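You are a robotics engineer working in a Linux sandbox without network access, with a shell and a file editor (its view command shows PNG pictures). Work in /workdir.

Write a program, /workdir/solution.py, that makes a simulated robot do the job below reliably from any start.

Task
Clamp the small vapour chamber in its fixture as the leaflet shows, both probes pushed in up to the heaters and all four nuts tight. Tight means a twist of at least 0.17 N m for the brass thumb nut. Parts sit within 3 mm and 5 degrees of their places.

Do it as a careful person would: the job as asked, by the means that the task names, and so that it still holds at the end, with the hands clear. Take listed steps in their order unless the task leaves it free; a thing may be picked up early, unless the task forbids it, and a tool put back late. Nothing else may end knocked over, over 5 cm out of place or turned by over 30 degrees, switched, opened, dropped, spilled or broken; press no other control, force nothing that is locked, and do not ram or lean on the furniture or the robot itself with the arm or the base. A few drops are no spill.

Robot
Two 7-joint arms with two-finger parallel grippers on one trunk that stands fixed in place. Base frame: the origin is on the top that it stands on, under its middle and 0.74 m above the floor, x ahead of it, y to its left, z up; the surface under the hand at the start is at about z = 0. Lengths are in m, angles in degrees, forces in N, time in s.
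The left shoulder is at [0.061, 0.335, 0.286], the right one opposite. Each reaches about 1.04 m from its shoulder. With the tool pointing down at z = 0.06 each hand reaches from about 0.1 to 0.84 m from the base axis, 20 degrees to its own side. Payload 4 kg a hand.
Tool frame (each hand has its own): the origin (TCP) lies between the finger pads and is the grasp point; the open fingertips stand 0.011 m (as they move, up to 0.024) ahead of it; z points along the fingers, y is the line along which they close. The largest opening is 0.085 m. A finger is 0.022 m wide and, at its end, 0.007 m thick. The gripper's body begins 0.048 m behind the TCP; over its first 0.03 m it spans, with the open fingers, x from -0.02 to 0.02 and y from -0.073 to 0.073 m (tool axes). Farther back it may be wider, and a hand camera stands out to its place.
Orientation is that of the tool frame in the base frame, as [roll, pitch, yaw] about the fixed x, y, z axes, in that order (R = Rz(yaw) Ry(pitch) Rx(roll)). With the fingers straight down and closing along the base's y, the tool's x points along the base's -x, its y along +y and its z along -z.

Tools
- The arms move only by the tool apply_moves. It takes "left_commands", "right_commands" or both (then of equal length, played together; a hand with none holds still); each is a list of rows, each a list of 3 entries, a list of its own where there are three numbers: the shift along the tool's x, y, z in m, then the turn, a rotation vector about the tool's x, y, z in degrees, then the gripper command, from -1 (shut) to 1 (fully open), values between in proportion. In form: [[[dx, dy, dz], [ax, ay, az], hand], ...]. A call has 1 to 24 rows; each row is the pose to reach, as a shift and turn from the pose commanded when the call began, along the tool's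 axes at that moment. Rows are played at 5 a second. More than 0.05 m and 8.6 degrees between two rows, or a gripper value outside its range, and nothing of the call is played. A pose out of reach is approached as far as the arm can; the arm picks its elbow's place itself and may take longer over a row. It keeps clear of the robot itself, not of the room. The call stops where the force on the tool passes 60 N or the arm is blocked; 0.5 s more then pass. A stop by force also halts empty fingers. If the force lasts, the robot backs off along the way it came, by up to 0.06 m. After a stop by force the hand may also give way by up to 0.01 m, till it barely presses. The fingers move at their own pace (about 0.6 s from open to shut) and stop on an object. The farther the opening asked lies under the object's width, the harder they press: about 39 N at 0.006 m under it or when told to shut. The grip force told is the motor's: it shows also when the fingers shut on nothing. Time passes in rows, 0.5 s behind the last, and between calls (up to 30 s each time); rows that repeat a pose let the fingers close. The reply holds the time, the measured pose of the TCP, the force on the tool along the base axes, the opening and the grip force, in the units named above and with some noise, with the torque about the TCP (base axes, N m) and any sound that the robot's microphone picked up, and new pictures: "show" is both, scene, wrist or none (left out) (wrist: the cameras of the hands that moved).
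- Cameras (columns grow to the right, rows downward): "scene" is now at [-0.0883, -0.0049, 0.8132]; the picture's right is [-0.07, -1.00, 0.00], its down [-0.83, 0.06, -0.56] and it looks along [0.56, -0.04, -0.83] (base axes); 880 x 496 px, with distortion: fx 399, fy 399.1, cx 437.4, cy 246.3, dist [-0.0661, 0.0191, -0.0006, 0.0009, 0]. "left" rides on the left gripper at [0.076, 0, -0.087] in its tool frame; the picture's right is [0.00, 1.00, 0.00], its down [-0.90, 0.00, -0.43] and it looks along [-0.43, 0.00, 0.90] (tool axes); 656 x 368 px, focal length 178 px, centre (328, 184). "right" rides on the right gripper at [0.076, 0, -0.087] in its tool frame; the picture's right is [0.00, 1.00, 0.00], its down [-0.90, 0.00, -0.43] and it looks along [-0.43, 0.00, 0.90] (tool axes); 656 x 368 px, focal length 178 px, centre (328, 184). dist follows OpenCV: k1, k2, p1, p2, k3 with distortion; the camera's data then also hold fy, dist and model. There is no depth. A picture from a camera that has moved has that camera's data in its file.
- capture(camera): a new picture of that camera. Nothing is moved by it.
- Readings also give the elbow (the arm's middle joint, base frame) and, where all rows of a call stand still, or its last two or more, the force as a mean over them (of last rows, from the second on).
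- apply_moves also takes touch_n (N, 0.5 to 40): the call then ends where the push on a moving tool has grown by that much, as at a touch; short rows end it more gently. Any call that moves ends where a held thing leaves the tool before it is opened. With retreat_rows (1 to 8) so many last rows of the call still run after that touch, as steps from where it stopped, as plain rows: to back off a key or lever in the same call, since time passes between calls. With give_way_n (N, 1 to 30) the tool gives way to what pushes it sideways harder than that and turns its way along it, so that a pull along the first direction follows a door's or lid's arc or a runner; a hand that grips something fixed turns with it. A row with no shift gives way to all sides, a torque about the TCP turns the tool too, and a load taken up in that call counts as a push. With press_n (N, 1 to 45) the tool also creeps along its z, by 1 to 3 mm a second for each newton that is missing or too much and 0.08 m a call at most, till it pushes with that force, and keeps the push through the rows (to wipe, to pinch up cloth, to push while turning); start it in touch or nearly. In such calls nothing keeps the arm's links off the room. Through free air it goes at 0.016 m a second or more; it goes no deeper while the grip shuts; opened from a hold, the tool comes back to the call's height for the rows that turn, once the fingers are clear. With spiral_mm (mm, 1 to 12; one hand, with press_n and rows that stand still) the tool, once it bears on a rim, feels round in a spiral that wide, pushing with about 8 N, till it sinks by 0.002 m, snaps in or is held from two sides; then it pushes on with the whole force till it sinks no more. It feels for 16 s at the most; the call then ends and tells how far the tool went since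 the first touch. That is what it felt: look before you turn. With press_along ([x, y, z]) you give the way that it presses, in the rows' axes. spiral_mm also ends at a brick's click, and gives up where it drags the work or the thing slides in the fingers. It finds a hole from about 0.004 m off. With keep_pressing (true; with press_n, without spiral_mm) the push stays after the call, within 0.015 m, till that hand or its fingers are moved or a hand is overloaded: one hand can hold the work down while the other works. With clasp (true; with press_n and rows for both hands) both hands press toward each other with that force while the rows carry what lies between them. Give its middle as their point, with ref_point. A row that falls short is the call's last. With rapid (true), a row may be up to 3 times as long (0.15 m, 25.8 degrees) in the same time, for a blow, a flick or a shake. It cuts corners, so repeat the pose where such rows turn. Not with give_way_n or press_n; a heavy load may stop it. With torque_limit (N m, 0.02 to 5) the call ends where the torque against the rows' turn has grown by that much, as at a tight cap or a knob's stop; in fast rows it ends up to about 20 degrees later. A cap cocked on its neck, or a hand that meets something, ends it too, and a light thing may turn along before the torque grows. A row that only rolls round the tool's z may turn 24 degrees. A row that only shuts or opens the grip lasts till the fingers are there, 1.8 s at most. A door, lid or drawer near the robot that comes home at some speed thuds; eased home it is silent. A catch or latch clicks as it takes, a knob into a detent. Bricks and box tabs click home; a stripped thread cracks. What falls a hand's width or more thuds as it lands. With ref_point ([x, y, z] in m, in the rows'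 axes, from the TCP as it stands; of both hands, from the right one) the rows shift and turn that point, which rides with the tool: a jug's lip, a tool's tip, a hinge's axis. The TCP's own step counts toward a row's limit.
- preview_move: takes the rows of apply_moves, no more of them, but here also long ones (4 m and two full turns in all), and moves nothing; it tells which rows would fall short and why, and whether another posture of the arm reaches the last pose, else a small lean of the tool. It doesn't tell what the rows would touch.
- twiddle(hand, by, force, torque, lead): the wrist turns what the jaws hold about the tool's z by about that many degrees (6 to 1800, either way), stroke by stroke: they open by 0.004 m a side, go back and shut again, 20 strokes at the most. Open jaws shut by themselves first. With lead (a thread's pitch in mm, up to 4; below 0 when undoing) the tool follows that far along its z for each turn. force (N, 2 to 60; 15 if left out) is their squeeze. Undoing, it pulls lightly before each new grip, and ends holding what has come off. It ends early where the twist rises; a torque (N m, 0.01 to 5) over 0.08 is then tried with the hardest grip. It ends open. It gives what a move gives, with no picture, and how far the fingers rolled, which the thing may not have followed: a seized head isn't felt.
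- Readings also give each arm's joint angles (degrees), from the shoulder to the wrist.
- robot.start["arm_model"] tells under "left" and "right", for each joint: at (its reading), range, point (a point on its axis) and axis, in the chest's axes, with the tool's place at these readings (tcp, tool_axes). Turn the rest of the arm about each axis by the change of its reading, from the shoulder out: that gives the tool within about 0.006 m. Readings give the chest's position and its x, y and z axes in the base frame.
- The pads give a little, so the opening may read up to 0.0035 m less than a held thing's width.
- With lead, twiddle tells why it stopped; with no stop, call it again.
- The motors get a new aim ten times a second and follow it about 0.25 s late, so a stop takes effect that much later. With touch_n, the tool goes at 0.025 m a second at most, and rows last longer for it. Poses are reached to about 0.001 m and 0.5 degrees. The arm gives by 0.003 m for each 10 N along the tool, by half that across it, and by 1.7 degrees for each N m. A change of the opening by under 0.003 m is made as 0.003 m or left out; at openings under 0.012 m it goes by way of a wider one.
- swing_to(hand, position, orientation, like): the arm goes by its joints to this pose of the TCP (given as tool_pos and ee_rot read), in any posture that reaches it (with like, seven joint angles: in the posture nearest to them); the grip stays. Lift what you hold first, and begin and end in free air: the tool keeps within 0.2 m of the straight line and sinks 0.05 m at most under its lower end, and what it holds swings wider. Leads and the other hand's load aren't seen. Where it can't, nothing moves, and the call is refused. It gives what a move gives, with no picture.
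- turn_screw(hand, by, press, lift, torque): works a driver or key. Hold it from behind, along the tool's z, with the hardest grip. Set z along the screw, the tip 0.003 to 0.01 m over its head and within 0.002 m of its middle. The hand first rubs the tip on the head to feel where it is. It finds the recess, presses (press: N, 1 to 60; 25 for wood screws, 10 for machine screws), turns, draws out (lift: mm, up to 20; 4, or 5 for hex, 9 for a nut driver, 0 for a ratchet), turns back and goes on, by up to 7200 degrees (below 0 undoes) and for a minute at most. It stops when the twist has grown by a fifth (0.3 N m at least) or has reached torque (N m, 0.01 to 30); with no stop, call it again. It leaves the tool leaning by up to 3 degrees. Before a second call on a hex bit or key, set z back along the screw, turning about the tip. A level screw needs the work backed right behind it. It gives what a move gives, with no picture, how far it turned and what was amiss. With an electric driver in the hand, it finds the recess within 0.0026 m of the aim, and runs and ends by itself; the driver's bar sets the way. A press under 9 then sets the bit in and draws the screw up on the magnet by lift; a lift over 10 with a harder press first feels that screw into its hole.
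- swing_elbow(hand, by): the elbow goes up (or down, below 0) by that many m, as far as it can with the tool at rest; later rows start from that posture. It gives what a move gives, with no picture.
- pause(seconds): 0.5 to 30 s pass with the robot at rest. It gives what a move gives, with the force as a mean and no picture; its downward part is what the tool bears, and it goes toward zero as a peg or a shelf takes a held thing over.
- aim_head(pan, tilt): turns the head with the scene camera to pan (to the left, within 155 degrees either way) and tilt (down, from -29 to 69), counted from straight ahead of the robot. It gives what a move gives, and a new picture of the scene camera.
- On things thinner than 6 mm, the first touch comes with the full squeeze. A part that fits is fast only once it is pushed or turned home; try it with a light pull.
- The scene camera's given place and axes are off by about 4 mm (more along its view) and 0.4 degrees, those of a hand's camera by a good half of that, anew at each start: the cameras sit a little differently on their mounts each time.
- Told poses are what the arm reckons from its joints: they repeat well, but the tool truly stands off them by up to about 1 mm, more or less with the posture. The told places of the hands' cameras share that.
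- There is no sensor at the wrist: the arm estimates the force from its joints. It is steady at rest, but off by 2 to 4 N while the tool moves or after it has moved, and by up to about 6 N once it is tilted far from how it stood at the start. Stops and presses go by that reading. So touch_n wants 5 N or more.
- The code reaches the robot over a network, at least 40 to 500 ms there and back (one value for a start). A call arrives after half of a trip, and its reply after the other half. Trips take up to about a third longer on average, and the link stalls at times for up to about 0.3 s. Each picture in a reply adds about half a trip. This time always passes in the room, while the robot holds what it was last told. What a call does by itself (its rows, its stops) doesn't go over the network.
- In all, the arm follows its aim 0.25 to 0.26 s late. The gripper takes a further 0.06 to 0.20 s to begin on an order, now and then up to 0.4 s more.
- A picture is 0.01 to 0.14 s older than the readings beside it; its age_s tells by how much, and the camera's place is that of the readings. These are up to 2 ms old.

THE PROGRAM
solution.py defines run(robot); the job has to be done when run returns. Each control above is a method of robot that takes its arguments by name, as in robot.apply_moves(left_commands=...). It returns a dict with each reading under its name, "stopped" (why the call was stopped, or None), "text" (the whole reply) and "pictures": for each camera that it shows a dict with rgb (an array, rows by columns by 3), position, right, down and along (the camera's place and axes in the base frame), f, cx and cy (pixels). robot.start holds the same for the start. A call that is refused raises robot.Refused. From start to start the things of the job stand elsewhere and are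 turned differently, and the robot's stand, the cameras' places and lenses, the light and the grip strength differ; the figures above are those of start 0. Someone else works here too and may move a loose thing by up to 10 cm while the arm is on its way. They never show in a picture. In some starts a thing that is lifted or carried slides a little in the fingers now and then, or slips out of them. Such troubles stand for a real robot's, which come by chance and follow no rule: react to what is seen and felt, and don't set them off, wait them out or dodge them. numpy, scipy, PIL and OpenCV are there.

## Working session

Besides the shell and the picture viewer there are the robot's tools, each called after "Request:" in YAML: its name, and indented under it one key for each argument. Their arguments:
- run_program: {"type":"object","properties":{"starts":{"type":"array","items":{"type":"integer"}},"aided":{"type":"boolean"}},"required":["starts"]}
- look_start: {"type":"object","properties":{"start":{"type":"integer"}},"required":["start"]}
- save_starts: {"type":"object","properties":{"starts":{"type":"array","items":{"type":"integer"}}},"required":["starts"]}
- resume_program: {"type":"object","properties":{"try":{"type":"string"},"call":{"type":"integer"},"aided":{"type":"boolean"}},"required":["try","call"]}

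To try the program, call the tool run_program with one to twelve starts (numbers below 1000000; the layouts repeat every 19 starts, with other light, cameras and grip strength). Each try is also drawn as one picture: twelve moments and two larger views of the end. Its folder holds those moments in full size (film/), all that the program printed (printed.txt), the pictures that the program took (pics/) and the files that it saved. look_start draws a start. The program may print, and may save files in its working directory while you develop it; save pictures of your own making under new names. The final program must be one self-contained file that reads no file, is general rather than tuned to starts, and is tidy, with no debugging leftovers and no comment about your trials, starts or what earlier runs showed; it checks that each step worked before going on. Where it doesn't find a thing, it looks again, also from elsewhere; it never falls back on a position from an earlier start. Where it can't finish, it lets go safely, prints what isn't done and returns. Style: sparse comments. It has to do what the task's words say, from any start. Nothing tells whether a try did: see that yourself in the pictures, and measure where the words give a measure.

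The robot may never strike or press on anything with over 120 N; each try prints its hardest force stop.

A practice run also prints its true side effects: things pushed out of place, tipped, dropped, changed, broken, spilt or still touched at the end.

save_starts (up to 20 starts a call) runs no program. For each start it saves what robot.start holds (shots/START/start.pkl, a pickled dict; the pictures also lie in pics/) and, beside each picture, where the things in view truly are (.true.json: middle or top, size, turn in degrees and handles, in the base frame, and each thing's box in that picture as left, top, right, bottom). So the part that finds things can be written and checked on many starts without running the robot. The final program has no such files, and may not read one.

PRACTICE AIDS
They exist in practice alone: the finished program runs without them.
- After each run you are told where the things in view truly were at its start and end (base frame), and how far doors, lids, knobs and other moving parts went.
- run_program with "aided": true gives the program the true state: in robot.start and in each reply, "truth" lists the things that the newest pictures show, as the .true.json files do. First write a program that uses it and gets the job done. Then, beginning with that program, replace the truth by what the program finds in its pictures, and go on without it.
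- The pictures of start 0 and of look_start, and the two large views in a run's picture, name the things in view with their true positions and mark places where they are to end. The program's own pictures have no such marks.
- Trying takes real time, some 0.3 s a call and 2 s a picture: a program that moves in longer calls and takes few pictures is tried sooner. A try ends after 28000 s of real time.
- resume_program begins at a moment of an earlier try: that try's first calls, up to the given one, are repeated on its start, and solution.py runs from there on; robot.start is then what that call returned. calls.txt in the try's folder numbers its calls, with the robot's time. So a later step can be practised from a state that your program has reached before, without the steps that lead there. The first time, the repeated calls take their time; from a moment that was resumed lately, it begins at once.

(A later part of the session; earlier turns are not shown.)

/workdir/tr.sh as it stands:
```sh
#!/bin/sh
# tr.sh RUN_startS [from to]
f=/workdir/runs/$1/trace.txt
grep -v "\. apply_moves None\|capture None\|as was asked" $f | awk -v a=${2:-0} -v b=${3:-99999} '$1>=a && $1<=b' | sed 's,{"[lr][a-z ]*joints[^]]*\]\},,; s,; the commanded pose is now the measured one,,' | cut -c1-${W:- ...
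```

View /workdir/runs/018_start5/film.png

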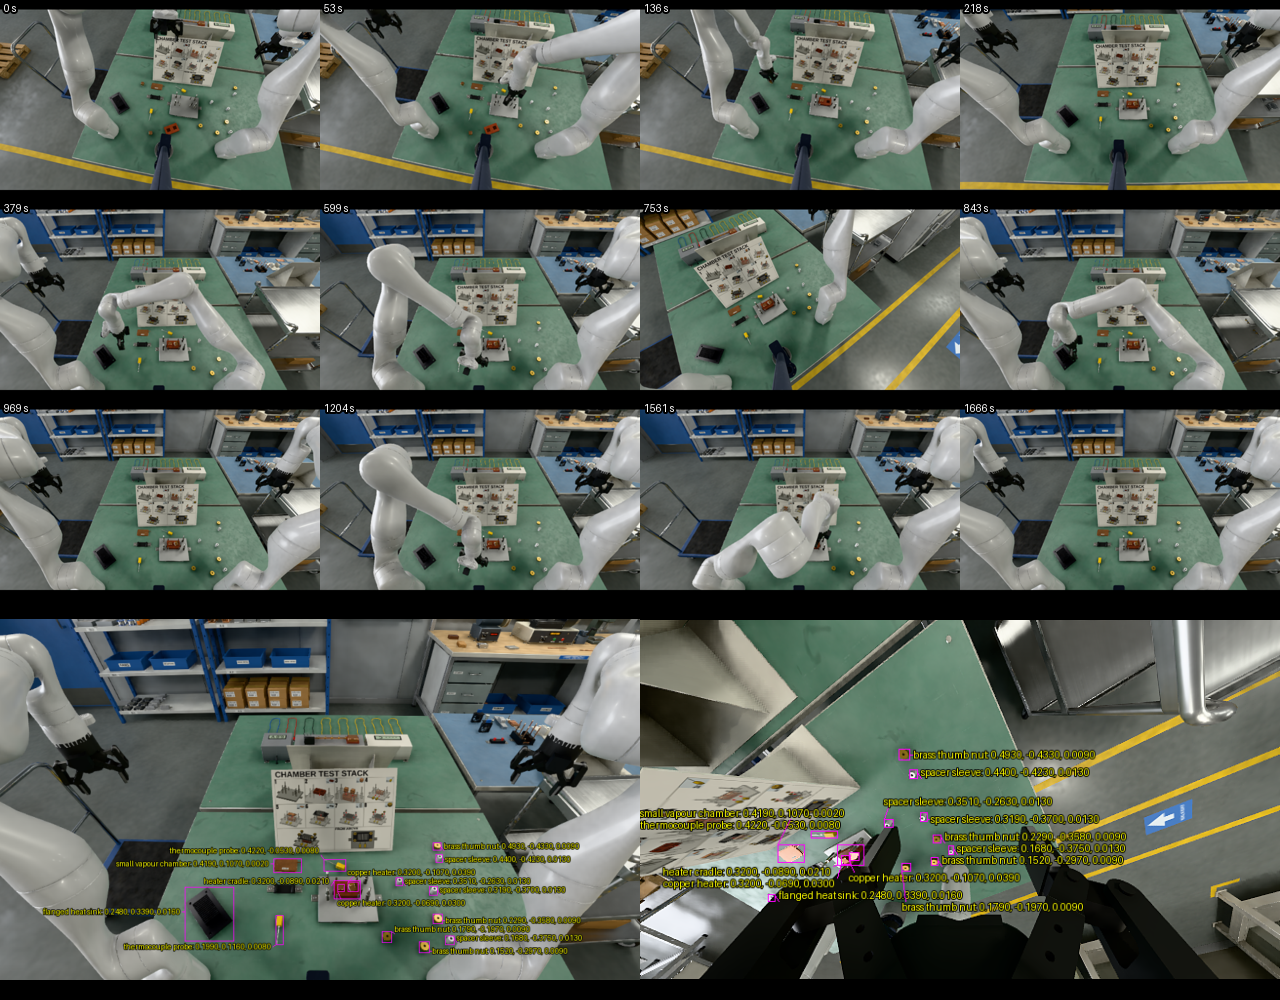

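```bash
cd /workdir && W=200 ./tr.sh 018_start11 0 420 | grep -v "aim_head\|gauge" | head -70; echo ======; W=230 ./tr.sh 018_start10 0 400 | grep -v "aim_head" | head -50
```

```text
  34   58.6 plan <R c6.0 cradle[247.3 199.9   9. ] y29 t0 s0.93 p1.3 w50 t0,0 cradle> 
  43   75.0 take w49.9 held [0.1 0.  0.6 0.  0.  0. ] j[ 66.  52.  -7.  80.   8.  48. -46.] 
  45   81.7   . apply_moves INJECTED route: left the tool {} [0.297, 0.0165, 0.0853] [0.5, 0.7, -0.9] [-0.11, 0.06, -0.08] 0.0
  45   81.7 TROUBLE in go the part has slipped out of the fingers
  45   81.7 PRINT Trying again: the part has slipped out of the fingers.
  59   95.5 study cradle [296.9  16.4  69. ] F[-124.   10.   14.]t16 s0.80 TRUTH [-124.   11.   15.]t15 
  68  106.9 audit  -> None 
  68  106.9 plan <R c9.9 cradle[246.4  21.1  13.9] y85 t16 s0.78 p1.3S w50 t16,0 via[197.8 280.3   9.1]y-90t0> 
  79  119.8 take w49.9 held [-0.2  0.  -0.6  0.   0.   0. ] j[ 69.  38.  -7. 121.  49.  27. -35.] 
  84  130.0 feel [ 1.2  0.3 -4.4 -0.3  0.2  0. ] F[ 0.3 -0.4  0.7] 
  96  143.7 study cradle [197.8 280.3   9.1] F[-172.  272.    9.]t0 s0.96 TRUTH [-172.  273.    9.]t0 
  96  143.7 set_down . cpu4
  96  143.7 plan <R c7.1 cradle[199.6 282.8   9.1] y90 t0 s0.94 p1.0S w50 t0,0 cradle> 
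 105  157.5 take w49.9 held [-0.2  0.   0.6  0.   0.   0. ] j[ 66.  62. -25.  62.  25.  61.  -2.] 
 112  170.4 feel [ 1.2 -0.2 -4.1 -0.   0.  -0.1] F[ 0.7 -0.3  3. ] 
 112  170.4 insert cradle [-1.2 -0.2  1.1  0.   0.   0.1] 
 116  174.5 plan <R c12.9 heater[87.6 77.1 11.5] y48 t0 s0.80 p1.0 w20 t12,12 heater 1> 
 126  186.5 take w19.8 held [-0.1  0.  -0.4  0.  -0.   0. ] j[ 68.  44. -19. 101.   8.  46. -41.] 
 134  199.8 insert heater 1 [ 0.1 -0.1 -0.4  0.2  0.2 -0.1] 
 138  204.3 plan <L c5.7 heater[345.9 400.7  11.5] y48 t0 s0.75 p0.7 w20 t0,0 heater 2> 
 152  226.2 take w19.8 held [0.1 0.  0.2 0.  0.  0. ] j[-30.  32. -19. 134.  32.  19.  25.] 
 155  235.2   . apply_moves INJECTED end: left the tool {} [0.3549, 0.0034, 0.0938] [-1.2, 1.5, 2.1] [-0.2, -0.25, -0.05] 0.0
 155  235.2 TROUBLE in go the part has slipped out of the fingers
 155  235.2 PRINT Trying again: the part has slipped out of the fingers.
 167  247.3 study heater [354.8   1.   65.2] F[-51.   1.  22.]t90 s0.43 TRUTH [ 0. 20. 30.]t0 [-52.  -1.  24.]t0 cpu5
 167  247.3 plan <L c24.3 heater[318.6  10.9  21.7] y-168 t90 s0.43 p1.0S w20 t30,60 via[286.6 189.6  11.2]y90t0> 
 179  266.6 study heater [318.6  10.9  21.7] F[-52.  -1.  24.]t0 s0.43 TRUTH [ 0. 20. 30.]t0 [-52.  -1.  24.]t0 cpu5
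 179  266.6 plan <L c7.0 heater[318.3   9.2  23.2] y-2 t0 s0.43 p1.0S w20 t0,0 via[227.    9.5  11.2]y0t0> 
 191  288.0 study heater [318.3   9.2  23.2] F[-52.   0.  24.]t0 s0.46 TRUTH [ 0. 20. 30.]t0 [-52.  -1.  24.]t0 cpu5
 191  288.0 plan <L c7.1 heater[318.1   9.8  23.2] y-2 t0 s0.46 p1.0S w20 t0,0 via[227.    9.5  11.2]y0t0> 
 203  310.7 study heater [318.1   9.8  23.2] F[-52.  -1.  24.]t0 s0.47 TRUTH [ 0. 20. 30.]t0 [-52.  -1.  24.]t0 cpu4
 203  310.7 plan <L c7.0 heater[318.3   9.1  23.2] y-0 t0 s0.47 p1.0S w20 t0,0 via[227.    9.5  11.2]y0t0> 
 215  331.7 study heater [318.3   9.1  23.2] F[-52.  -0.  23.]t0 s0.45 TRUTH [ 0. 20. 30.]t0 [-52.  -1.  24.]t0 cpu5
 215  331.7 plan <L c7.0 heater[318.2   9.4  23.2] y-2 t0 s0.45 p1.0S w20 t0,0 via[227.    9.5  11.2]y0t0> 
 227  353.8 study heater [318.2   9.4  23.2] F[-52.  -0.  24.]t0 s0.44 TRUTH [ 0. 20. 30.]t0 [-52.  -1.  24.]t0 cpu6
 227  353.8 plan <L c7.0 heater[318.    9.2  23.2] y-2 t0 s0.44 p1.0S w20 t0,0 via[227.    9.5  11.2]y0t0> 
 239  377.2 study heater [318.    9.2  23.2] F[-52.  -0.  24.]t0 s0.46 TRUTH [ 0. 20. 30.]t0 [-52.  -1.  24.]t0 cpu6
 239  377.2 plan <L c7.0 heater[318.2   9.3  23.2] y-2 t0 s0.46 p1.0S w20 t0,0 via[227.    9.5  11.2]y0t0> 
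 251  400.9 study heater [318.2   9.3  23.2] F[-52.  -0.  24.]t0 s0.47 TRUTH [ 0. 20. 30.]t0 [-52.  -1.  24.]t0 cpu6
 251  400.9 plan <L c7.0 heater[318.1   9.6  23.2] y-2 t0 s0.47 p1.0S w20 t0,0 via[227.    9.5  11.2]y0t0> 
 263  424.5 study heater [318.1   9.6  23.2] F[-52.  -0.  23.]t0 s0.44 TRUTH [ 0. 20. 30.]t0 [-52.  -1.  24.]t0 cpu6
 263  424.5 plan <L c7.1 heater[318.5   9.6  23.2] y-2 t0 s0.44 p1.0S w20 t0,0 via[227.    9.5  11.2]y0t0> 
 275  448.3 study heater [318.5   9.6  23.2] F[-52.  -0.  24.]t0 s0.49 TRUTH [ 0. 20. 30.]t0 [-52.  -1.  24.]t0 cpu6
 275  448.3 plan <L c7.0 heater[318.3   9.6  23.2] y-2 t0 s0.49 p1.0S w20 t0,0 via[227.    9.5  11.2]y0t0> 
 287  471.7 study heater [318.3   9.6  23.2] F[-52.  -0.  24.]t0 s0.45 TRUTH [ 0. 20. 30.]t0 [-52.  -1.  24.]t0 cpu6
 287  471.7 PRINT Trying again: no heater can be taken.
 287  471.7 plan <L c7.0 heater[317.9   9.4  23.2] y-2 t0 s0.45 p1.0S w20 t0,0 via[227.    9.5  11.2]y0t0> 
 299  494.8 study heater [317.9   9.4  23.2] F[-52.   0.  24.]t2 s0.49 TRUTH [ 0. 20. 30.]t0 [-52.  -1.  24.]t0 cpu5
 299  494.8 plan <L c5.2 heater[318.2  10.1  23.6] y-3 t2 s0.49 p1.0S w20 t2,0 via[227.    9.5  11.2]y0t0> 
 311  517.5 study heater [318.2  10.1  23.6] F[-51.   0.  23.]t0 s0.48 TRUTH [ 0. 20. 30.]t0 [-52.  -1.  24.]t0 cpu6
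 311  517.5 plan <L c7.1 heater[318.7   9.8  23.2] y-3 t0 s0.48 p1.0S w20 t0,0 via[227.    9.5  11.2]y0t0> 
 323  540.4 study heater [318.7   9.8  23.2] F[-52.  -0.  24.]t0 s0.46 TRUTH [ 0. 20. 30.]t0 [-52.  -1.  24.]t0 cpu5
 323  540.4 plan <L c7.2 heater[318.3   9.7  23.2] y-4 t0 s0.46 p1.0S w20 t0,0 via[227.    9.5  11.2]y0t0> 
 335  563.2 study heater [318.3   9.7  23.2] F[-52.  -0.  24.]t0 s0.45 TRUTH [ 0. 20. 30.]t0 [-52.  -1.  24.]t0 cpu6
 335  563.2 plan <L c7.0 heater[318.1   9.3  23.2] y-2 t0 s0.45 p1.0S w20 t0,0 via[227.    9.5  11.2]y0t0> 
 347  587.3 study heater [318.1   9.3  23.2] F[-51.   0.  24.]t0 s0.46 TRUTH [ 0. 20. 30.]t0 [-52.  -1.  24.]t0 cpu5
 347  587.3 plan <L c7.0 heater[319.2   9.9  23.2] y-2 t0 s0.46 p1.0S w20 t0,0 via[227.    9.5  11.2]y0t0> 
 359  610.0 study heater [319.2   9.9  23.2] F[-51.   0.  24.]t0 s0.45 TRUTH [ 0. 20. 30.]t0 [-52.  -1.  24.]t0 cpu5
 359  610.0 plan <L c7.8 heater[319.    9.8  23.2] y-14 t0 s0.45 p1.0S w20 t0,0 via[227.    9.5  11.2]y0t0> 
 371  633.5 study heater [319.    9.8  23.2] F[-52.  -0.  24.]t0 s0.44 TRUTH [ 0. 20. 30.]t0 [-52.  -1.  24.]t0 cpu5
 371  633.5 plan <L c7.1 heater[318.3   9.5  23.2] y-3 t0 s0.44 p1.0S w20 t0,0 via[227.    9.5  11.2]y0t0> 
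 384  657.2 study heater [318.3   9.5  23.2] F[-52.  -0.  24.]t0 s0.46 TRUTH [ 0. 20. 30.]t0 [-52.  -1.  24.]t0 cpu6
 384  657.2 plan <L c7.0 heater[318.2   9.6  23.2] y-2 t0 s0.46 p1.0S w20 t0,0 via[227.    9.5  11.2]y0t0> 
 396  680.8 study heater [318.2   9.6  23.2] F[-52.  -0.  24.]t0 s0.45 TRUTH [ 0. 20. 30.]t0 [-52.  -1.  24.]t0 cpu6
 396  680.8 plan <L c7.1 heater[318.3   9.4  23.2] y-3 t0 s0.45 p1.0S w20 t0,0 via[227.    9.5  11.2]y0t0> 
 408  704.4 study heater [318.3   9.4  23.2] F[-52.  -0.  24.]t0 s0.47 TRUTH [ 0. 20. 30.]t0 [-52.  -1.  24.]t0 cpu5
 408  704.4 PRINT Trying again: no heater can be taken.
 408  704.4 plan <L c7.1 heater[318.2   9.6  23.2] y-3 t0 s0.47 p1.0S w20 t0,0 via[227.    9.5  11.2]y0t0> 
 420  727.2 study heater [318.2   9.6  23.2] F[-51.  -0.  24.]t0 s0.46 TRUTH [ 0. 20. 30.]t0 [-52.  -1.  24.]t0 cpu5
 420  727.2 plan <L c7.1 heater[318.5   9.5  23.2] y-3 t0 s0.46 p1.0S w20 t0,0 via[227.    9.5  11.2]y0t0> 
======
  23   35.8 gauge L [369.9 -39.7   0.3]y0t0 leaflet [514.8  -7.2   0. ]y-0t0 mount [-1.6  1.6  3.9] cradle:1.0 heater:0.9,0.9 probe:0.9,0.9,0.3 chamber: sink:1.0 sleeve:1.0,0.9,0.9,0.9,0.5,0.3,0.4,0.3,0.3,0.3 nut:0.9,0.9,0.9,0.9,0
  35   59.1 gauge R [369.9 -40.1   0.4]y-0t0 leaflet [515.4  -7.1   0. ]y0t0 mount [ 0.8 -0.7  3.4] cradle:1.0 heater:0.9,0.9 probe:0.9,0.9,0.3,0.3 chamber: sink:1.0 sleeve:0.9,0.9,0.9,0.8,0.5,0.3,0.4,0.3,0.3,0.3,0.3 nut:0.9,0.8,0
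  35   59.1 plan <R c8.1 cradle[277.5 327.4   9. ] y-195 t0 s0.98 p1.5 w50 t0,0 cradle> 
  44   74.7 take w50.0 held [0.2 0.  0.  0.  0.  0. ] j[ 65.  71. -24.  38.  24.  74.  86.] 
  50   87.6 insert cradle [-0.7  0.1  0.2  0.  -0.1  0.1] 
  54   91.8 plan <R c5.8 heater[289.5 161.   11.5] y28 t0 s0.91 p1.4 w20 t0,0 heater 1> 
  66  103.0 study heater [289.5 161.   11.5] F[-81. 202.  12.]t0 s0.80 TRUTH [-81. 202.  12.]t0 [-232.  259.   12.]t0 
  66  103.0 plan <R c6.0 heater[290.2 161.9  11.9] y28 t0 s0.81 p1.0S w20 t0,0 heater 1> 
  71  109.9 agrees True heater[288.6 162.3  11.9] y28 t0 s0.43 p1.0S 
  75  116.8 take w20.0 held [-0.1  0.   0.3  0.   0.   0. ] j[ 56.  49. -14.  85.  14.  47.  42.] 
  84  129.9 insert heater 1 [ 0.4 -0.1  0.2 -0.1 -0.1  0. ] 
  88  133.9 plan <R c10.4 heater[138.4 218.6  11.5] y32 t0 s0.80 p0.8 w20 t0,0 heater 2> 
  91  137.7 plan <R c17.3 heater[ 80.3 202.2  11.5] y31 t0 s0.86 p1.1 w20 t12,12 heater 2> 
  92  137.7 PREVIEW right hand would fall short: row 3, 4, 5 (row 3: the arm would meet the robot's body; short by 0.007 m and 0.0 degrees; no clear posture reaches the last pose from here; it does with the tool turned by [13.0, 8
  93  137.7 PREVIEW right hand would fall short: row 6, 7, 8 (row 6: the arm would meet the robot's body; short by 0.005 m and 0.0 degrees; no clear posture reaches the last pose from here; it does with the tool turned by [13.0, 8
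 103  151.2 feel [ 0.7  1.1 -6.5  0.2 -0.1  1.6] F[ 0.7 -2.8 -0.7] 
 103  151.2 TROUBLE in take the fingers met something above the heater
 103  151.2 PRINT Trying again: the fingers met something above the heater.
 105  153.8 feel [ 1.   2.2 -7.4  0.3 -0.1  1.6] F[ 2.  -1.7 -1. ] 
 117  169.9 study heater [ 82.8 202.3  18.2] F[-290.  241.   12.]t0 s0.80 TRUTH [-290.  242.   12.]t0 
 117  169.9 plan <R c21.7 heater[ 80.5 202.1  11.9] y33 t0 s0.82 p1.0S w20 t12,12 heater 2> 
 118  169.9 PREVIEW right hand would fall short: row 19, 20, 21 (row 19: the arm would meet the robot's body; short by 0.017 m and 0.0 degrees; no clear posture reaches the last pose from here; it does with the tool turned by [3.0
 119  169.9 PREVIEW right hand would fall short: row 19, 20, 21 (row 19: the arm would meet the robot's body; short by 0.018 m and 0.0 degrees; no clear posture reaches the last pose from here; it does with the tool turned by [3.0
 120  169.9 PREVIEW right hand would fall short: row 20, 21, 22 (row 20: the arm would meet the robot's body; short by 0.017 m and 0.0 degrees; no clear posture reaches the last pose from here; it does with the tool turned by [3.0
 121  169.9 PREVIEW right hand would fall short: row 20, 21, 22 (row 20: the arm would meet the robot's body; short by 0.008 m and 0.0 degrees; no clear posture reaches the last pose from here; it does with the tool turned by [3.0
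 122  169.9 PREVIEW right hand would fall short: row 20, 21, 22 (row 20: the arm would meet the robot's body; short by 0.006 m and 0.0 degrees; no clear posture reaches the last pose from here; it does with the tool turned by [3.0
 126  182.6   . swing_to {'hand': 'right', 'position': [0.43, -0.56, 0.37], 'orientation': [180.0, 0.0, -30.000000000000018], 'like': [np.float64(-31.55436673256115), 20, 0, 95, 0, 65, np.float64(1.5543667325611636)]}
 126  182.6 straighten R -> True 
 127  182.6 PREVIEW right hand would fall short: row 19 (row 19: the arm would meet the robot's body; short by 0.012 m and 0.0 degrees; no clear posture reaches the last pose from here; it does with the tool turned by [3.0, 15.0, 
 128  182.6 PREVIEW right hand would fall short: row 19 (row 19: the arm would meet the robot's body; short by 0.012 m and 0.0 degrees; no clear posture reaches the last pose from here; it does with the tool turned by [3.0, 15.0, 
 129  182.6 PREVIEW right hand would fall short: row 19 (row 19: the arm would meet the robot's body; short by 0.012 m and 0.0 degrees; no clear posture reaches the last pose from here; it does with the tool turned by [3.0, 15.0, 
 130  182.6 PREVIEW right hand would fall short: row 20 (row 20: the arm would meet the robot's body; short by 0.012 m and 0.0 degrees; no clear posture reaches the last pose from here; it does with the tool turned by [3.0, 15.0, 
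 131  182.6 PREVIEW right hand would fall short: row 19 (row 19: the arm would meet the robot's body; short by 0.012 m and 0.0 degrees; no clear posture reaches the last pose from here; it does with the tool turned by [3.0, 15.0, 
 131  182.6 TROUBLE in go the right arm finds no way
 131  182.6 PRINT Trying again: the right arm finds no way.
 131  182.6 plan <R c28.4 heater[ 80.5 202.1  11.9] y33 t0 s0.82 p1.0S w20 t12,12 heater 2> 
 132  182.6 PREVIEW right hand would fall short: row 13 (row 13: the arm would meet the robot's body; short by 0.012 m and 0.0 degrees; no clear posture reaches the last pose from here; it does with the tool turned by [12.0, 8.0, 
 133  182.6 PREVIEW right hand would fall short: row 14 (row 14: the arm would meet the robot's body; short by 0.012 m and 0.0 degrees; no clear posture reaches the last pose from here; it does with the tool turned by [12.0, 8.0, 
 134  182.6 PREVIEW right hand would fall short: row 14 (row 14: the arm would meet the robot's body; short by 0.012 m and 0.0 degrees; no clear posture reaches the last pose from here; it does with the tool turned by [12.0, 8.0, 
 135  182.6 PREVIEW right hand would fall short: row 14 (row 14: the arm would meet the robot's body; short by 0.013 m and 0.0 degrees; no clear posture reaches the last pose from here; it does with the tool turned by [12.0, 8.0, 
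 136  182.6 PREVIEW right hand would fall short: row 14 (row 14: the arm would meet the robot's body; short by 0.012 m and 0.0 degrees; no clear posture reaches the last pose from here; it does with the tool turned by [12.0, 8.0, 
 139  187.2   . swing_to {'hand': 'right', 'position': [0.43, -0.56, 0.37], 'orientation': [180.0, 0.0, -30.000000000000018], 'like': [np.float64(-31.55436673256115), 20, 0, 95, 0, 65, np.float64(1.5543667325611636)]}
 139  187.2 straighten R -> True 
 140  187.2 PREVIEW right hand would fall short: row 12, 13 (row 12: the arm would meet the robot's body; short by 0.004 m and 0.0 degrees; no clear posture reaches the last pose from here; it does with the tool turned by [12.0, 8
 141  187.2 PREVIEW right hand would fall short: row 13, 14 (row 13: the arm would meet the robot's body; short by 0.004 m and 0.0 degrees; no clear posture reaches the last pose from here; it does with the tool turned by [12.0, 8
 142  187.2 PREVIEW right hand would fall short: row 13, 14 (row 13: the arm would meet the robot's body; short by 0.004 m and 0.0 degrees; no clear posture reaches the last pose from here; it does with the tool turned by [12.0, 8
 143  187.2 PREVIEW right hand would fall short: row 13, 14 (row 13: the arm would meet the robot's body; short by 0.004 m and 0.0 degrees; no clear posture reaches the last pose from here; it does with the tool turned by [12.0, 8
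 144  187.2 PREVIEW right hand would fall short: row 13, 14 (row 13: the arm would meet the robot's body; short by 0.004 m and 0.0 degrees; no clear posture reaches the last pose from here; it does with the tool turned by [12.0, 8
 144  187.2 TROUBLE in go the right arm finds no way
 144  187.2 PRINT Trying again: the right arm finds no way.
```

```bash
cd /workdir && W=170 ./tr.sh 018_start6 0 1700 | grep -v "aim_head\|gauge\|^ *[0-9]* *[0-9.]* glance\|TROUBLE in go the right arm was\|stops so far.*hardest.*aim\|PREVIEW" | sed "s/{'stops so far[^}]*}//" | cut -c1-150 | awk 'NR<=150'
```

```text
  34   54.5 plan <R c5.3 cradle[201.8 136.1   9. ] y55 t0 s0.98 p1.1 w50 t0,0 cradle> 
  43   67.8 take w50.0 held [0.2 0.  0.3 0.  0.  0. ] j[ 67.  45. -10.  98.  11.  38. -28.] 
  49   78.0 insert cradle [-0.5  0.2  0.2 -0.1  0.1 -0.3] 
  53   82.2 plan <R c7.1 heater[307.4 256.1  11.5] y27 t0 s0.89 p1.9 w20 t0,0 heater 1> 
  62   91.4 take w20.1 held [-0.3  0.   0.4  0.   0.   0. ] j[ 56.  62. -27.  59.  27.  64.  35.] 
  65   99.7   . apply_moves INJECTED end: left the tool {} [0.3696, 0.0276, 0.0808] [-0.6, -0.6, 0.9] [0.13, -0.1, 0.04] 0.0
  65   99.7 TROUBLE in go the part has slipped out of the fingers
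  65   99.7 PRINT Trying again: the part has slipped out of the fingers.
  77  109.6 study heater [369.7  30.4  52.5] F[ 0. 21. 30.]t1 s0.38 TRUTH [ 0. 22. 39.]t51 cpu5
  77  109.6 plan <R c3.4 heater[369.7  31.8  30.4] y0 t1 s0.38 p1.0S w20 t0,0 heater 1 ENTERED> 
  90  125.8 study heater [369.7  31.8  30.4] F[ 1. 24. 42.]t31 s0.43 TRUTH [ 0. 22. 39.]t51 cpu5
  90  125.8 plan <R c12.7 heater[370.9  35.2  42.4] y-2 t31 s0.43 p1.0S w20 t24,15 via[226.6  11.1  11.9]y-180t0> 
 104  147.3 study heater [370.9  35.2  42.4] F[-0. 23. 39.]t51 s0.33 TRUTH [ 0. 22. 39.]t51 cpu6
 104  147.3 plan <R c19.8 heater[369.3  33.9  39. ] y-8 t51 s0.33 p1.0S w20 t37,30 via[226.6  11.1  11.9]y-45t0> 
 109  161.4 agrees True heater[369.3  34.   39. ] y-8 t51 s0.17 p1.0S 
 114  169.6 take w20.1 held [ 0.4  0.  -0.1  0.  -0.   0. ] j[ 19.  59. -24.  75.  -9.  72.  28.] 
 119  179.8 feel [ 3.5  0.4 -4.  -0.2  0.3  0.2] F[-0.1 -2.9  0.1] 
 131  191.1 study heater [226.6  11.1  11.9] F[-143.    1.   11.]t0 s0.88 TRUTH [-144.    1.   12.]t0 
 131  191.1 set_down . cpu4
 140  201.8 audit  -> None 
 140  201.8 plan <R c5.1 heater[226.1  12.5  11.9] y45 t0 s0.87 p1.0S w20 t0,0 heater 1> 
 149  211.1 take w20.1 held [0.3 0.  0.2 0.  0.  0. ] j[ 47.  37. -22. 118.  27.  30.  47.] 
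 151  214.8   . apply_moves INJECTED route: left the tool {} [0.2234, 0.0192, 0.0501] [0.8, -1.7, 0.7] [0.22, 0.13, 0.01] 0.0
 151  214.8 TROUBLE in go the part has slipped out of the fingers
 151  214.8 PRINT Trying again: the part has slipped out of the fingers.
 163  225.8 study heater [222.1  20.9  21.6] F[-140.    2.   12.]t0 s0.90 TRUTH [-140.    2.   12.]t0 
 163  225.8 plan <R c5.2 heater[229.3  13.7  11.9] y-45 t0 s0.87 p1.0S w20 t0,0 heater 1> 
 173  242.3 take w20.1 held [-0.1  0.   0.   0.   0.   0. ] j[ 63.  35.  -1. 119.   2.  26. -20.] 
 181  252.7 insert heater 1 [-0.6  0.2 -0.   0.2 -0.  -0.4] 
 185  257.1 plan <L c11.0 heater[270.8 401.8  11.5] y21 t0 s0.86 p1.3 w20 t12,12 heater 2> 
 198  275.3 check_hold w20.1 [ 0.9  0.   0.9  0.  -0.   0. ] 
 198  275.3 take w20.1 held [ 0.9  0.   0.9  0.  -0.   0. ] j[-19.  31.   1. 135.  -2.  26.   0.] 
 202  283.0 check_hold w20.1 [ 1.2  0.   1.   0.  -0.   0. ] 
 203  285.9   . apply_moves INJECTED hover: left the tool {} [0.3703, 0.0008, 0.0685] [-0.2, 0.2, 2.1] [0.05, -0.13, 0.09] 0.0201
 206  289.0 feel [ -2.9   0.8 -15.   -0.1   0.1   0.1] F[-0.3  0.8  1.8] 
 213  295.4 feel [ -3.9  -0.1 -16.9   0.2   0.4   0.2] F[-1.6  2.9  2. ] 
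 220  301.7 feel [ -3.    0.4 -14.8   0.1  -0.2   0.2] F[-0.1 -0.6  1.5] 
 227  308.2 feel [ -2.4   0.1 -15.3   0.1  -0.2   0.2] F[-0.2  0.2  1.7] 
 235  315.7 feel [ -2.   -3.4 -16.8   0.7   0.    0.2] F[-0.7 -0.3  1.9] 
 236  317.1 TROUBLE in insert the heater 2 does not go in
 236  317.1 PRINT Trying again: the heater 2 does not go in.
 241  326.3 feel [ -2.5   0.6 -11.3  -0.1   0.3  -0.3] F[-0.4 -1.3  0.8] 
 253  338.0 study heater [227.   10.7  11.1] F[-147.   -2.   10.]t90 s0.89 TRUTH [-147.   -3.   10.]t90 [ 0. 19. 30.]t0 
 253  338.0 set_down . cpu5
 253  338.0 put_aside . cpu6
 262  349.3 audit  -> None 
 262  349.3 plan <L c20.4 heater[223.4   8.6   9.6] y3 t90 s0.75 p1.0S w20 t30,60 via[316.4 221.   11.1]y90t0> 
 272  362.1 take w20.1 held [-0.5  0.  -0.2  0.  -0.   0. ] j[ 38.  47.  -7. 105. -21.  52. -30.] 
 277  374.1 feel [ 6.4 -1.2 -3.1 -0.3 -0.2  0.1] F[ 0.2 -0.8  1.9] 
 291  389.1 study heater [316.4 221.   11.1] F[-52. 210.  12.]t0 s0.84 TRUTH [-51. 210.  12.]t0 [ 0. 19. 30.]t0 
 291  389.1 set_down . cpu4
 291  389.1 plan <L c7.4 heater[317.  221.5  11.1] y1 t0 s0.84 p1.0S w20 t0,0 heater 2> 
 301  404.9 take w20.1 held [0.4 0.  0.6 0.  0.  0. ] j[ -8.  36. -40. 136.  58.  27.   8.] 
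 310  417.6 insert heater 2 [-0.4  1.  -0.4  0.2  0.1  0.2] 
 314  421.6 plan <R c6.5 probe[ 322.2 -129.4    8. ] y-100 t0 s0.73 p0.6 w16 t0,0 probe 1> 
 330  443.2 take w16.0 held [0.2 0.  0.4 0.  0.  0. ] j[ 33.  34.  -6. 129.  12.  18.  32.] 
 335  452.5   . apply_moves INJECTED hover: left the tool {} [0.2776, 0.0303, 0.0392] [0.5, -2.6, 0.3] [0.17, 0.14, 0.04] 0.016
 340  457.8 feel [18.1 -0.3 -1.3  0.2  0.1 -0.2] F[-0.5 -1.1  3.9] 
 348  465.3 feel [19.7  0.1 -0.7 -0.1 -0.1  0.1] F[-1.9 -1.8  3.4] 
 354  471.1 feel [18.9  0.  -1.1  0.1 -0.1 -0.3] F[-1.6 -3.2  1.7] 
 356  472.4 check_hold w16.0 [-1.6  0.   0.4  0.   0.   0. ] 
 363  480.0 feel [17.6  0.9 -2.7  0.1  0.5 -0.4] F[-0.8 -3.6  2.7] 
 365  481.4 check_hold w16.0 [-2.5  0.   0.4  0.   0.   0. ] 
 371  487.6 feel [18.7  0.4 -0.8 -0.  -0.2 -0.3] F[-0.7 -1.9  2.8] 
 372  489.0 TROUBLE in insert the probe 1 does not go in
 372  489.0 PRINT Trying again: the probe 1 does not go in.
 375  493.4 feel [ -0.    0.  -15.6  -0.    0.3   0.1] F[ 0.5 -2.9 -2.8] 
 388  504.2 study probe [196.6  11.1   8.4] F[-165.    0.    9.]t2 s0.85 TRUTH [-165.   -0.    8.]t0 
 388  504.2 set_down . cpu3
 388  504.2 put_aside . cpu4
 398  514.9 audit  -> None 
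 398  514.9 plan <L c5.8 probe[181.1  12.6   8.9] y-0 t2 s0.74 p1.0S w16 t2,0 probe 1> 
 413  537.1 take w16.0 held [-0.1  0.   0.6  0.   0.   0. ] j[  54.   36.  -21.  128.   39.   20. -109.] 
 420  546.1 insert probe 1 [ 1.3  0.4  0.4 -0.  -0.   0.1] 
 424  550.3 plan <R c6.4 probe[ 405.1 -174.7    8. ] y-254 t0 s0.87 p1.3 w16 t0,0 probe 2> 
 438  569.8 take w16.0 held [ 0.3 -0.  -0.2  0.   0.   0. ] j[ 16.  37. -12. 119.  17.  26.  64.] 
 441  579.0   . apply_moves INJECTED end: left the tool {} [0.2697, -0.0086, 0.0403] [-1.6, -2.7, 1.9] [0.42, -0.11, -0.04] 0.0
 441  579.0 TROUBLE in go the part has slipped out of the fingers
 441  579.0 PRINT Trying again: the part has slipped out of the fingers.
 453  589.7 study probe [269.9  -8.7  20.7] F[-123.  -19.   38.]t89 s0.79 TRUTH [-49.  20.  20.]t0 [-123.  -19.   40.]t90 
 462  599.5 audit  -> None 
 462  599.5 plan <R c20.5 probe[246.1  -7.9  13.9] y-4 t89 s0.81 p1.2S w16 t45,45 via[196.6  11.1   8.4]y-180t0> 
 471  612.4 take w16.0 held [ 0.1 -0.   0.5 -0.  -0.  -0. ] j[71. 62.  4. 73.  8. 88. 14.] 
 476  622.7 feel [ 4.1  0.2 -5.2 -0.3  0.3 -0.2] F[-2.1 -1.6  0. ] 
 488  633.5 study probe [196.6  11.1   8.4] F[-146.    0.    8.]t2 s0.85 TRUTH [-49.  20.  20.]t0 [-146.   -0.    8.]t90 
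 488  633.5 set_down . cpu3
 488  633.5 plan <R c4.9 probe[198.9  12.6   9. ] y-0 t2 s0.71 p1.0S w16 t2,0 probe 2> 
 498  649.9 take w16.0 held [ 0.2 -0.   0.6  0.   0.   0. ] j[ 70.  36.   5. 122. -12.  22. -55.] 
 509  663.1 insert probe 2 [-0.3  0.1  0.5  0.1  0.6  0.1] 
 513  667.2 plan <L c4.6 chamber[449.2 182.7   2.2] y-90 t0 s0.70 p1.0 w50 t0,0 chamber> 
 529  688.2 take w50.0 held [ 0.3 -0.   0.4  0.   0.   0. ] j[ -2.  46. -35. 111.  43.  37.  30.] 
 535  696.5 insert chamber [ 0.3  0.4  0.1 -0.   0.2  0.1] 
 539  700.8 plan <L c2.7 sink[426.4 363.6   4. ] y-196 t0 s0.68 p1.3 w50 t0,0 heat sink> 
 550  715.0 take w50.0 held [-0.5  0.  -0.3  0.   0.   0. ] j[-18.  36. -18. 121.  25.  26.  -3.] 
 552  722.1   . apply_moves INJECTED route: left the tool {} [0.3712, 0.029, 0.132] [-0.4, 0.4, 1.6] [0.08, -0.13, -0.02] 0.0
 552  722.1 TROUBLE in go the part has slipped out of the fingers
 552  722.1 PRINT Trying again: the part has slipped out of the fingers.
 564  732.4 study sink [371.1  28.5 100.7] F[ -8. 115.  28.]t0 s0.28 TRUTH [-12. 117.  56.]t37 cpu9
 573  747.5 study sink [361.5 126.6  15.6] F[-13. 115.  50.]t38 s0.35 TRUTH [-12. 117.  56.]t37 cpu9
 584  766.8 audit  -> None 
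 631  837.6 study sink [347.   11.1  -0.4] F[-15. 120.  51.]t38 s0.35 TRUTH [-12. 117.  56.]t37 cpu5
 641  850.2 study sink [360.1 126.2  42.1] F[-13. 117.  53.]t38 s0.39 TRUTH [-12. 117.  56.]t37 cpu5
 651  876.6 study sink [169.  340.6  -0.4] F[-247.  318.   91.]t95 s0.02 TRUTH  cpu8
 664  901.5 study sink [469.  341.5  -0.4] F[208. 154.  63.]t180 s0.02 TRUTH  
 675  925.2 study sink [ 171.  -319.4   -0.4] F[ -96. -497.   85.]t28 s0.04 TRUTH  cpu8
 689  954.1 study sink [ 471.  -318.5   -0.4] F[ 179. -126.   55.]t180 s0.05 TRUTH  
 698  968.0 study sink [170.   10.6  -0.4] F[ -3. 105.  44.]t141 s0.19 TRUTH  cpu4
 707  979.4 study sink [361.5 121.8  54.1] F[ -2. 101.  28.]t0 s0.29 TRUTH [-12. 117.  56.]t37 cpu9
 716  998.1 study sink [470.   11.5  -0.4] F[-24. 110.  16.]t180 s0.23 TRUTH [-12. 117.  56.]t37 cpu8
 726 1015.5 study sink [345.9 121.   28.4] F[ 2. 96. 16.]t180 s0.27 TRUTH [-12. 117.  56.]t37 cpu7
 726 1015.5 PRINT Trying again: no sink is to be found.
 771 1097.2 study sink [346.6  11.    0.4] F[ -7. 108.  28.]t0 s0.29 TRUTH [-12. 117.  56.]t37 cpu5
 780 1109.5 study sink [362.9 119.5  16.4] F[-13. 140.  23.]t0 s0.37 TRUTH [-12. 117.  56.]t37 cpu8
 791 1139.9 study sink [169.7 341.1   0.4] F[-252.  316.  108.]t63 s0.01 TRUTH  cpu8
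 804 1165.2 study sink [469.7 341.    0.4] F[205. 150.  74.]t0 s0.02 TRUTH  
 814 1187.2 study sink [ 169.5 -318.9    0.4] F[-105. -515.   73.]t30 s0.07 TRUTH  cpu8
 827 1215.6 study sink [ 469.5 -319.     0.4] F[ 165. -165.   80.]t89 s0.04 TRUTH  
 836 1229.3 study sink [169.6  11.1   0.4] F[-398.    6.   81.]t0 s0.11 TRUTH  cpu3
 845 1241.7 study sink [469.6  11.    0.4] F[-27. 110.  16.]t180 s0.23 TRUTH [-12. 117.  56.]t37 cpu7
 854 1256.6 study sink [343.1 120.9  28.4] F[-7. 99. 16.]t180 s0.28 TRUTH [-12. 117.  56.]t37 cpu6
 854 1256.6 PRINT Trying again: no sink is to be found.
 862 1281.2   . apply_moves stopped in row 11 (right hand): the force on the tool passed its limit at 67 N (the readings are from after the stop); the
 864 1283.6   . apply_moves stopped in row 9 (right hand): the force on the tool passed its limit at 80 N (the readings are from after the stop) {'sto
 868 1290.3   . apply_moves stopped in row 10 (right hand): the force on the tool passed its limit at 67 N (the readings are from after the stop); the
 870 1292.2   . apply_moves stopped in row 7 (right hand): the force on the tool passed its limit at 74 N (the readings are from after the stop) {'sto
 872 1296.0   . apply_moves stopped in row 16 (right hand): the force on the tool passed its limit at 70 N (the readings are from after the stop); the
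 874 1297.4   . apply_moves stopped in row 2 (right hand): the held thing left the tool  [0.6773, -0.6503, 0.1514] [0.3, -3.2, 0
 876 1300.2   . apply_moves stopped in row 11 (right hand): the arm was blocked (hand on something outside)  [0.6819, -0.6365, 0
 878 1302.3   . apply_moves stopped in row 8 (right hand): the arm was blocked (hand on something outside)  [0.6898, -0.6465, 0.
 880 1304.5   . apply_moves stopped in row 8 (right hand): the force on the tool passed its limit at 64 N (the readings are from after the stop) {'sto
 882 1306.6   . apply_moves stopped in row 8 (right hand): the arm was blocked  [0.637, -0.665, 0.1522] [-0.1, -4.5, -0.8] [0.01
 884 1308.1   . apply_moves stopped in row 5 (right hand): the arm was blocked  [0.6382, -0.6644, 0.159] [-1.5, -4.1, 4.9] [0.1
 884 1308.1 follow sink[ 697.7 -631.     4. ] y-0 t0 s0.34 p2.3 -> None 
 924 1364.3 study sink [346.6  11.    0.4] F[-10. 122.  20.]t0 s0.30 TRUTH [-12. 117.  56.]t37 cpu5
 934 1377.6 study sink [359.3 133.1   8.3] F[ -9. 114.  63.]t42 s0.38 TRUTH [-12. 117.  56.]t37 cpu5
 944 1404.1 study sink [169.7 341.1   0.4] F[-93. 524.  75.]t0 s0.01 TRUTH  cpu7
 957 1428.2 study sink [469.7 341.    0.4] F[205. 150.  54.]t180 s0.03 TRUTH  
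 967 1449.8 study sink [ 169.5 -318.9    0.4] F[ -96. -525.   72.]t29 s0.05 TRUTH  cpu7
 981 1477.8 study sink [ 469.5 -319.     0.4] F[ 157. -152.   62.]t120 s0.05 TRUTH  
 992 1493.5 study sink [169.6  11.1   0.4] F[-393.    5.   87.]t0 s0.10 TRUTH  cpu4
1001 1505.1 study sink [469.6  11.    0.4] F[-20.  81.  28.]t0 s0.21 TRUTH [-12. 117.  56.]t37 cpu7
1010 1519.1 study sink [350.   92.4  16.4] F[ -1. 103.  16.]t180 s0.26 TRUTH [-12. 117.  56.]t37 cpu6
1010 1519.1 plan NONE sink[371.3 114.5  28.4] y-58 t0 s0.27 p1.0S 
1019 1535.6 study sink [371.3 114.5  28.4] F[-13. 117.  54.]t39 s0.40 TRUTH [-12. 117.  56.]t37 cpu8
1069 1619.0 study sink [346.6  11.    0.4] F[-13. 119.  54.]t39 s0.34 TRUTH [-12. 117.  56.]t37 cpu5
1078 1630.5 study sink [362.1 124.9  44.8] F[-13. 118.  54.]t39 s0.37 TRUTH [-12. 117.  56.]t37 cpu5
1088 1657.1 study sink [169.7 341.1   0.4] F[-95. 522.  85.]t0 s0.00 TRUTH  cpu7
1101 1680.6 study sink [469.7 341.    0.4] F[-24. 120.  28.]t180 s0.23 TRUTH  cpu5
1111 1694.5 study sink [345.5 131.6  39.6] F[  6. 104.  28.]t0 s0.44 TRUTH [-12. 117.  56.]t37 cpu9
1111 1694.5 plan <R c10.7 sink[374.8 115.4  15.6] y-39 t0 s0.47 p1.1S w80 t0,0 via[226.2 280.7   3.6]y-180t0> 
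```

```bash
cd /workdir && cat tmp/st.py; cat dv.py; python3 tmp/st.py 018_start6:573
```

```text
"""re-run study on logged locate views: st.py RUN[:n,n] ..."""
import sys; sys.path.insert(0,"/workdir")
from dv import *
import time
def bench_of(e):
    b=Bench(e['fixture'],e['leaflet']); b.done=[s for s in STEPS if s.name in e['done']]; b.loose=[Part(*x) for x in e['loose']]; return b
def cases(run):
    L=logs(run); out=[]
    for line in open(f'/workdir/runs/{run}/trace.txt'):
        w=line.split()
        if len(w)>3 and w[2]=='study':
            import re
            n=int(w[0]); es=[e for e in L if (out[-1][0] if out else 0)<e['n']<=n][-3:]; es=[e for e in es if 'locate' in e['tag']]
            out.append([n,es,w[3].split('[')[0],np.array(re.findall(r'-?[\d.]+',line.split('[')[1].split(']')[0]),float)])
    return [c for c in out if c[2] in NEEDED and c[1] and all(e['file'] for e in c[1])]
def truth_of(es,kind,b):
    T={}
    for e in es:
        for n,P,t in truths(e):
            if n==kind: T[tuple(P[:3,3].round(-1))]=(P,t)
    return [(P,t) for P,t in T.values() if not any(s.kind==kind and norm(b.seat(s)[:3,3]-P[:3,3])<4 for s in b.done) and not any(p.kind==kind and p.score>.55 and p.on_mat and distance(p.pose,P)<6 for p in b.loose)]
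def true_tilt(P): return np.degrees(np.arccos(np.clip(P[2,2],-1,1)))
def centre(part):
    return apply(part.pose,dict(probe=(24,0,0),chamber=(7,0,0),sink=(0,0,12)).get(part.kind,(0,0,0)))
if __name__=='__main__':
  ims=[]
  for a in sys.argv[1:]:
    run,_,ns=a.partition(':')
    for n,es,kind,spot in cases(run):
        if ns and str(n) not in ns.split(','): continue
        b=bench_of(es[-1]); vs=[view(e) for e in es]; t0=time.time(); p=b.study(kind,spot,vs)
        T=truth_of(es,kind,b); T.sort(key=lambda x:norm(np.array(x[1]['centre'])*1e3-(p.spot if p else spot)))
        msg=f'{run} {n} {kind} '+(f's{p.score:.2f} F{apply(inv(b.fixture),p.spot).round()} tilt{true_tilt(p.pose):.0f}' if p else 'NONE')
        bad=True
        if T:
            t=T[0][1]; c=np.array(t['centre'])*1e3; msg+=f" | true F{apply(inv(b.fixture),c).round()} tilt{t['tilt']}"
            if p:
                dt=abs(true_tilt(p.pose)-t['tilt']); dt=min(dt,abs(180-true_tilt(p.pose)-t['tilt'])) if kind=='sleeve' else dt*(kind!='probe')
                msg+=f' err{norm(centre(p)-c):.1f}'; bad=norm(centre(p)-c)>3 or dt>8 or p.score<.3
        print(msg,f'{time.time()-t0:.0f}s','BAD'*bool(bad),flush=True)
        if ns:
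            c=c if T else p.spot if p else spot; R=int(max(45,1.4*norm(SHAPES[kind].half)))
            ims+=[cv2.resize(show(v,c,R,max(1,220//R),[v.edges(p.shape,p.pose)[0]] if p else []),(400,400)) for v in vs]+[np.zeros((400,400,3),np.uint8)]*(3-len(vs))
  if ims: save(ims,3)
import sys; sys.path.insert(0,'/workdir')
from core import *
import pickle,json,glob,os
np.set_printoptions(precision=2,suppress=True,linewidth=200)
def rel(a, b):
    d = inv(a) @ b
    return np.r_[d[:3, 3], turn_between(np.eye(4), d)]
def picture(f):
    p=json.load(open(f[:-4]+'.json')); p['rgb']=cv2.imread(f)[...,::-1].copy(); return p
def logs(run):
    run=glob.glob(f'/workdir/runs/{run}*')[0]
    L=pickle.load(open(run+'/log.pkl','rb'))
    fs=sorted(f for f in glob.glob(run+'/pics/*.png') if not os.path.basename(f).startswith('000_') and 'scene' not in f)
    fs.sort(key=lambda f:int(os.path.basename(f).split('_')[0]))
    pos=np.array([json.load(open(f[:-4]+'.json'))['position'] for f in fs])*1e3; k=0
    for e in L:
        while norm(pos[k]-e['told'][:3,3])>3: k+=1
        e['file']=fs[k]; k+=1
    return L
def view(e):
    p=picture(e['file']); v=View(p,e['tool']@hand(e['width'])[:7]); v.told,v.pose,v.tool,v.rgb=e['told'],e['pose'],e['tool'],p['rgb']; return v
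def show(v,centre,r=60,s=5,marks=(),gamma=1.,flip=True,ry=None):
    ry=ry or r
    u0,v0=np.round(v.project(np.array([centre],float))[0]).astype(int)-(r,ry)
    im=cv2.warpAffine(np.ascontiguousarray(v.rgb[...,::-1]),np.array([[s,0,-u0*s],[0,s,-v0*s]],float),(2*r*s,2*ry*s),flags=cv2.INTER_CUBIC)
    im=(255*(im/255.)**gamma).astype(np.uint8)
    for k,pts in enumerate(marks):
        for p in (v.project(np.array(pts,float))-(u0,v0))*s: cv2.circle(im,tuple(np.round(p).astype(int)),1,[(255,255,0),(0,0,255),(255,0,255),(0,255,255)][k%4],-1)
    return np.ascontiguousarray(im[::-1,::-1]) if flip else im
def grid(ims,n):
    h=max(i.shape[0] for i in ims); w=max(i.shape[1] for i in ims)
    ims=[np.pad(i,((0,h-i.shape[0]),(0,w-i.shape[1]),(0,0))) for i in ims]
    while len(ims)%n: ims.append(ims[0]*0)
    return np.vstack([np.hstack(ims[k:k+n]) for k in range(0,len(ims),n)])
def save(ims,n=2,name='a'): cv2.imwrite(f'/workdir/tmp/{name}.png',grid(ims,n))
def wire(boxes,n=14):
    C=corners(boxes); out=[]
    for c in C:
        for i in range(8):
            for b in (1,2,4):
                if not i&b: out+=list(np.linspace(c[i],c[i|b],n))
    return np.array(out)
def logs(run):
    run='/workdir/runs/'+run
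    L=pickle.load(open(run+'/log.pkl','rb'))
    fs=[f for f in glob.glob(run+'/pics/*.png') if not os.path.basename(f).startswith('000_') and 'scene' not in f]
    fs.sort(key=lambda f:int(os.path.basename(f).split('_')[0]))
    pos=np.array([json.load(open(f[:-4]+'.json'))['position'] for f in fs])*1e3; k=0
    for e in L:
        while k<len(fs) and norm(pos[k]-e['told'][:3,3])>3: k+=1
        e['file']=fs[k] if k<len(fs) else None; k+=1
    return L
def at(L,n): return min(L,key=lambda e:abs(e.get('n',0)-n))
def truths(e):
    out=[]
    for t in e['truth'] or []:
        n=t['name'].split()[-1]; P=frame(*np.array(t['centre'])*1e3,t['yaw'])
        if n=='probe': P=P@frame(yaw=90,y=-24)
        if n=='chamber': P=P@frame(-7)
        if n=='sink': P=P@frame(z=-12)
        if n!='leaflet': out.append((n,P,t))
    return out
def full(v,s=1): return cv2.resize(np.ascontiguousarray(v.rgb[::-1,::-1,::-1]),None,fx=s,fy=s,interpolation=cv2.INTER_CUBIC)
018_start6 573 sink s0.35 F[ -6. 112.  41.] tilt38 | true F[-12. 117.  56.] tilt37 err6.7 8s BAD
```

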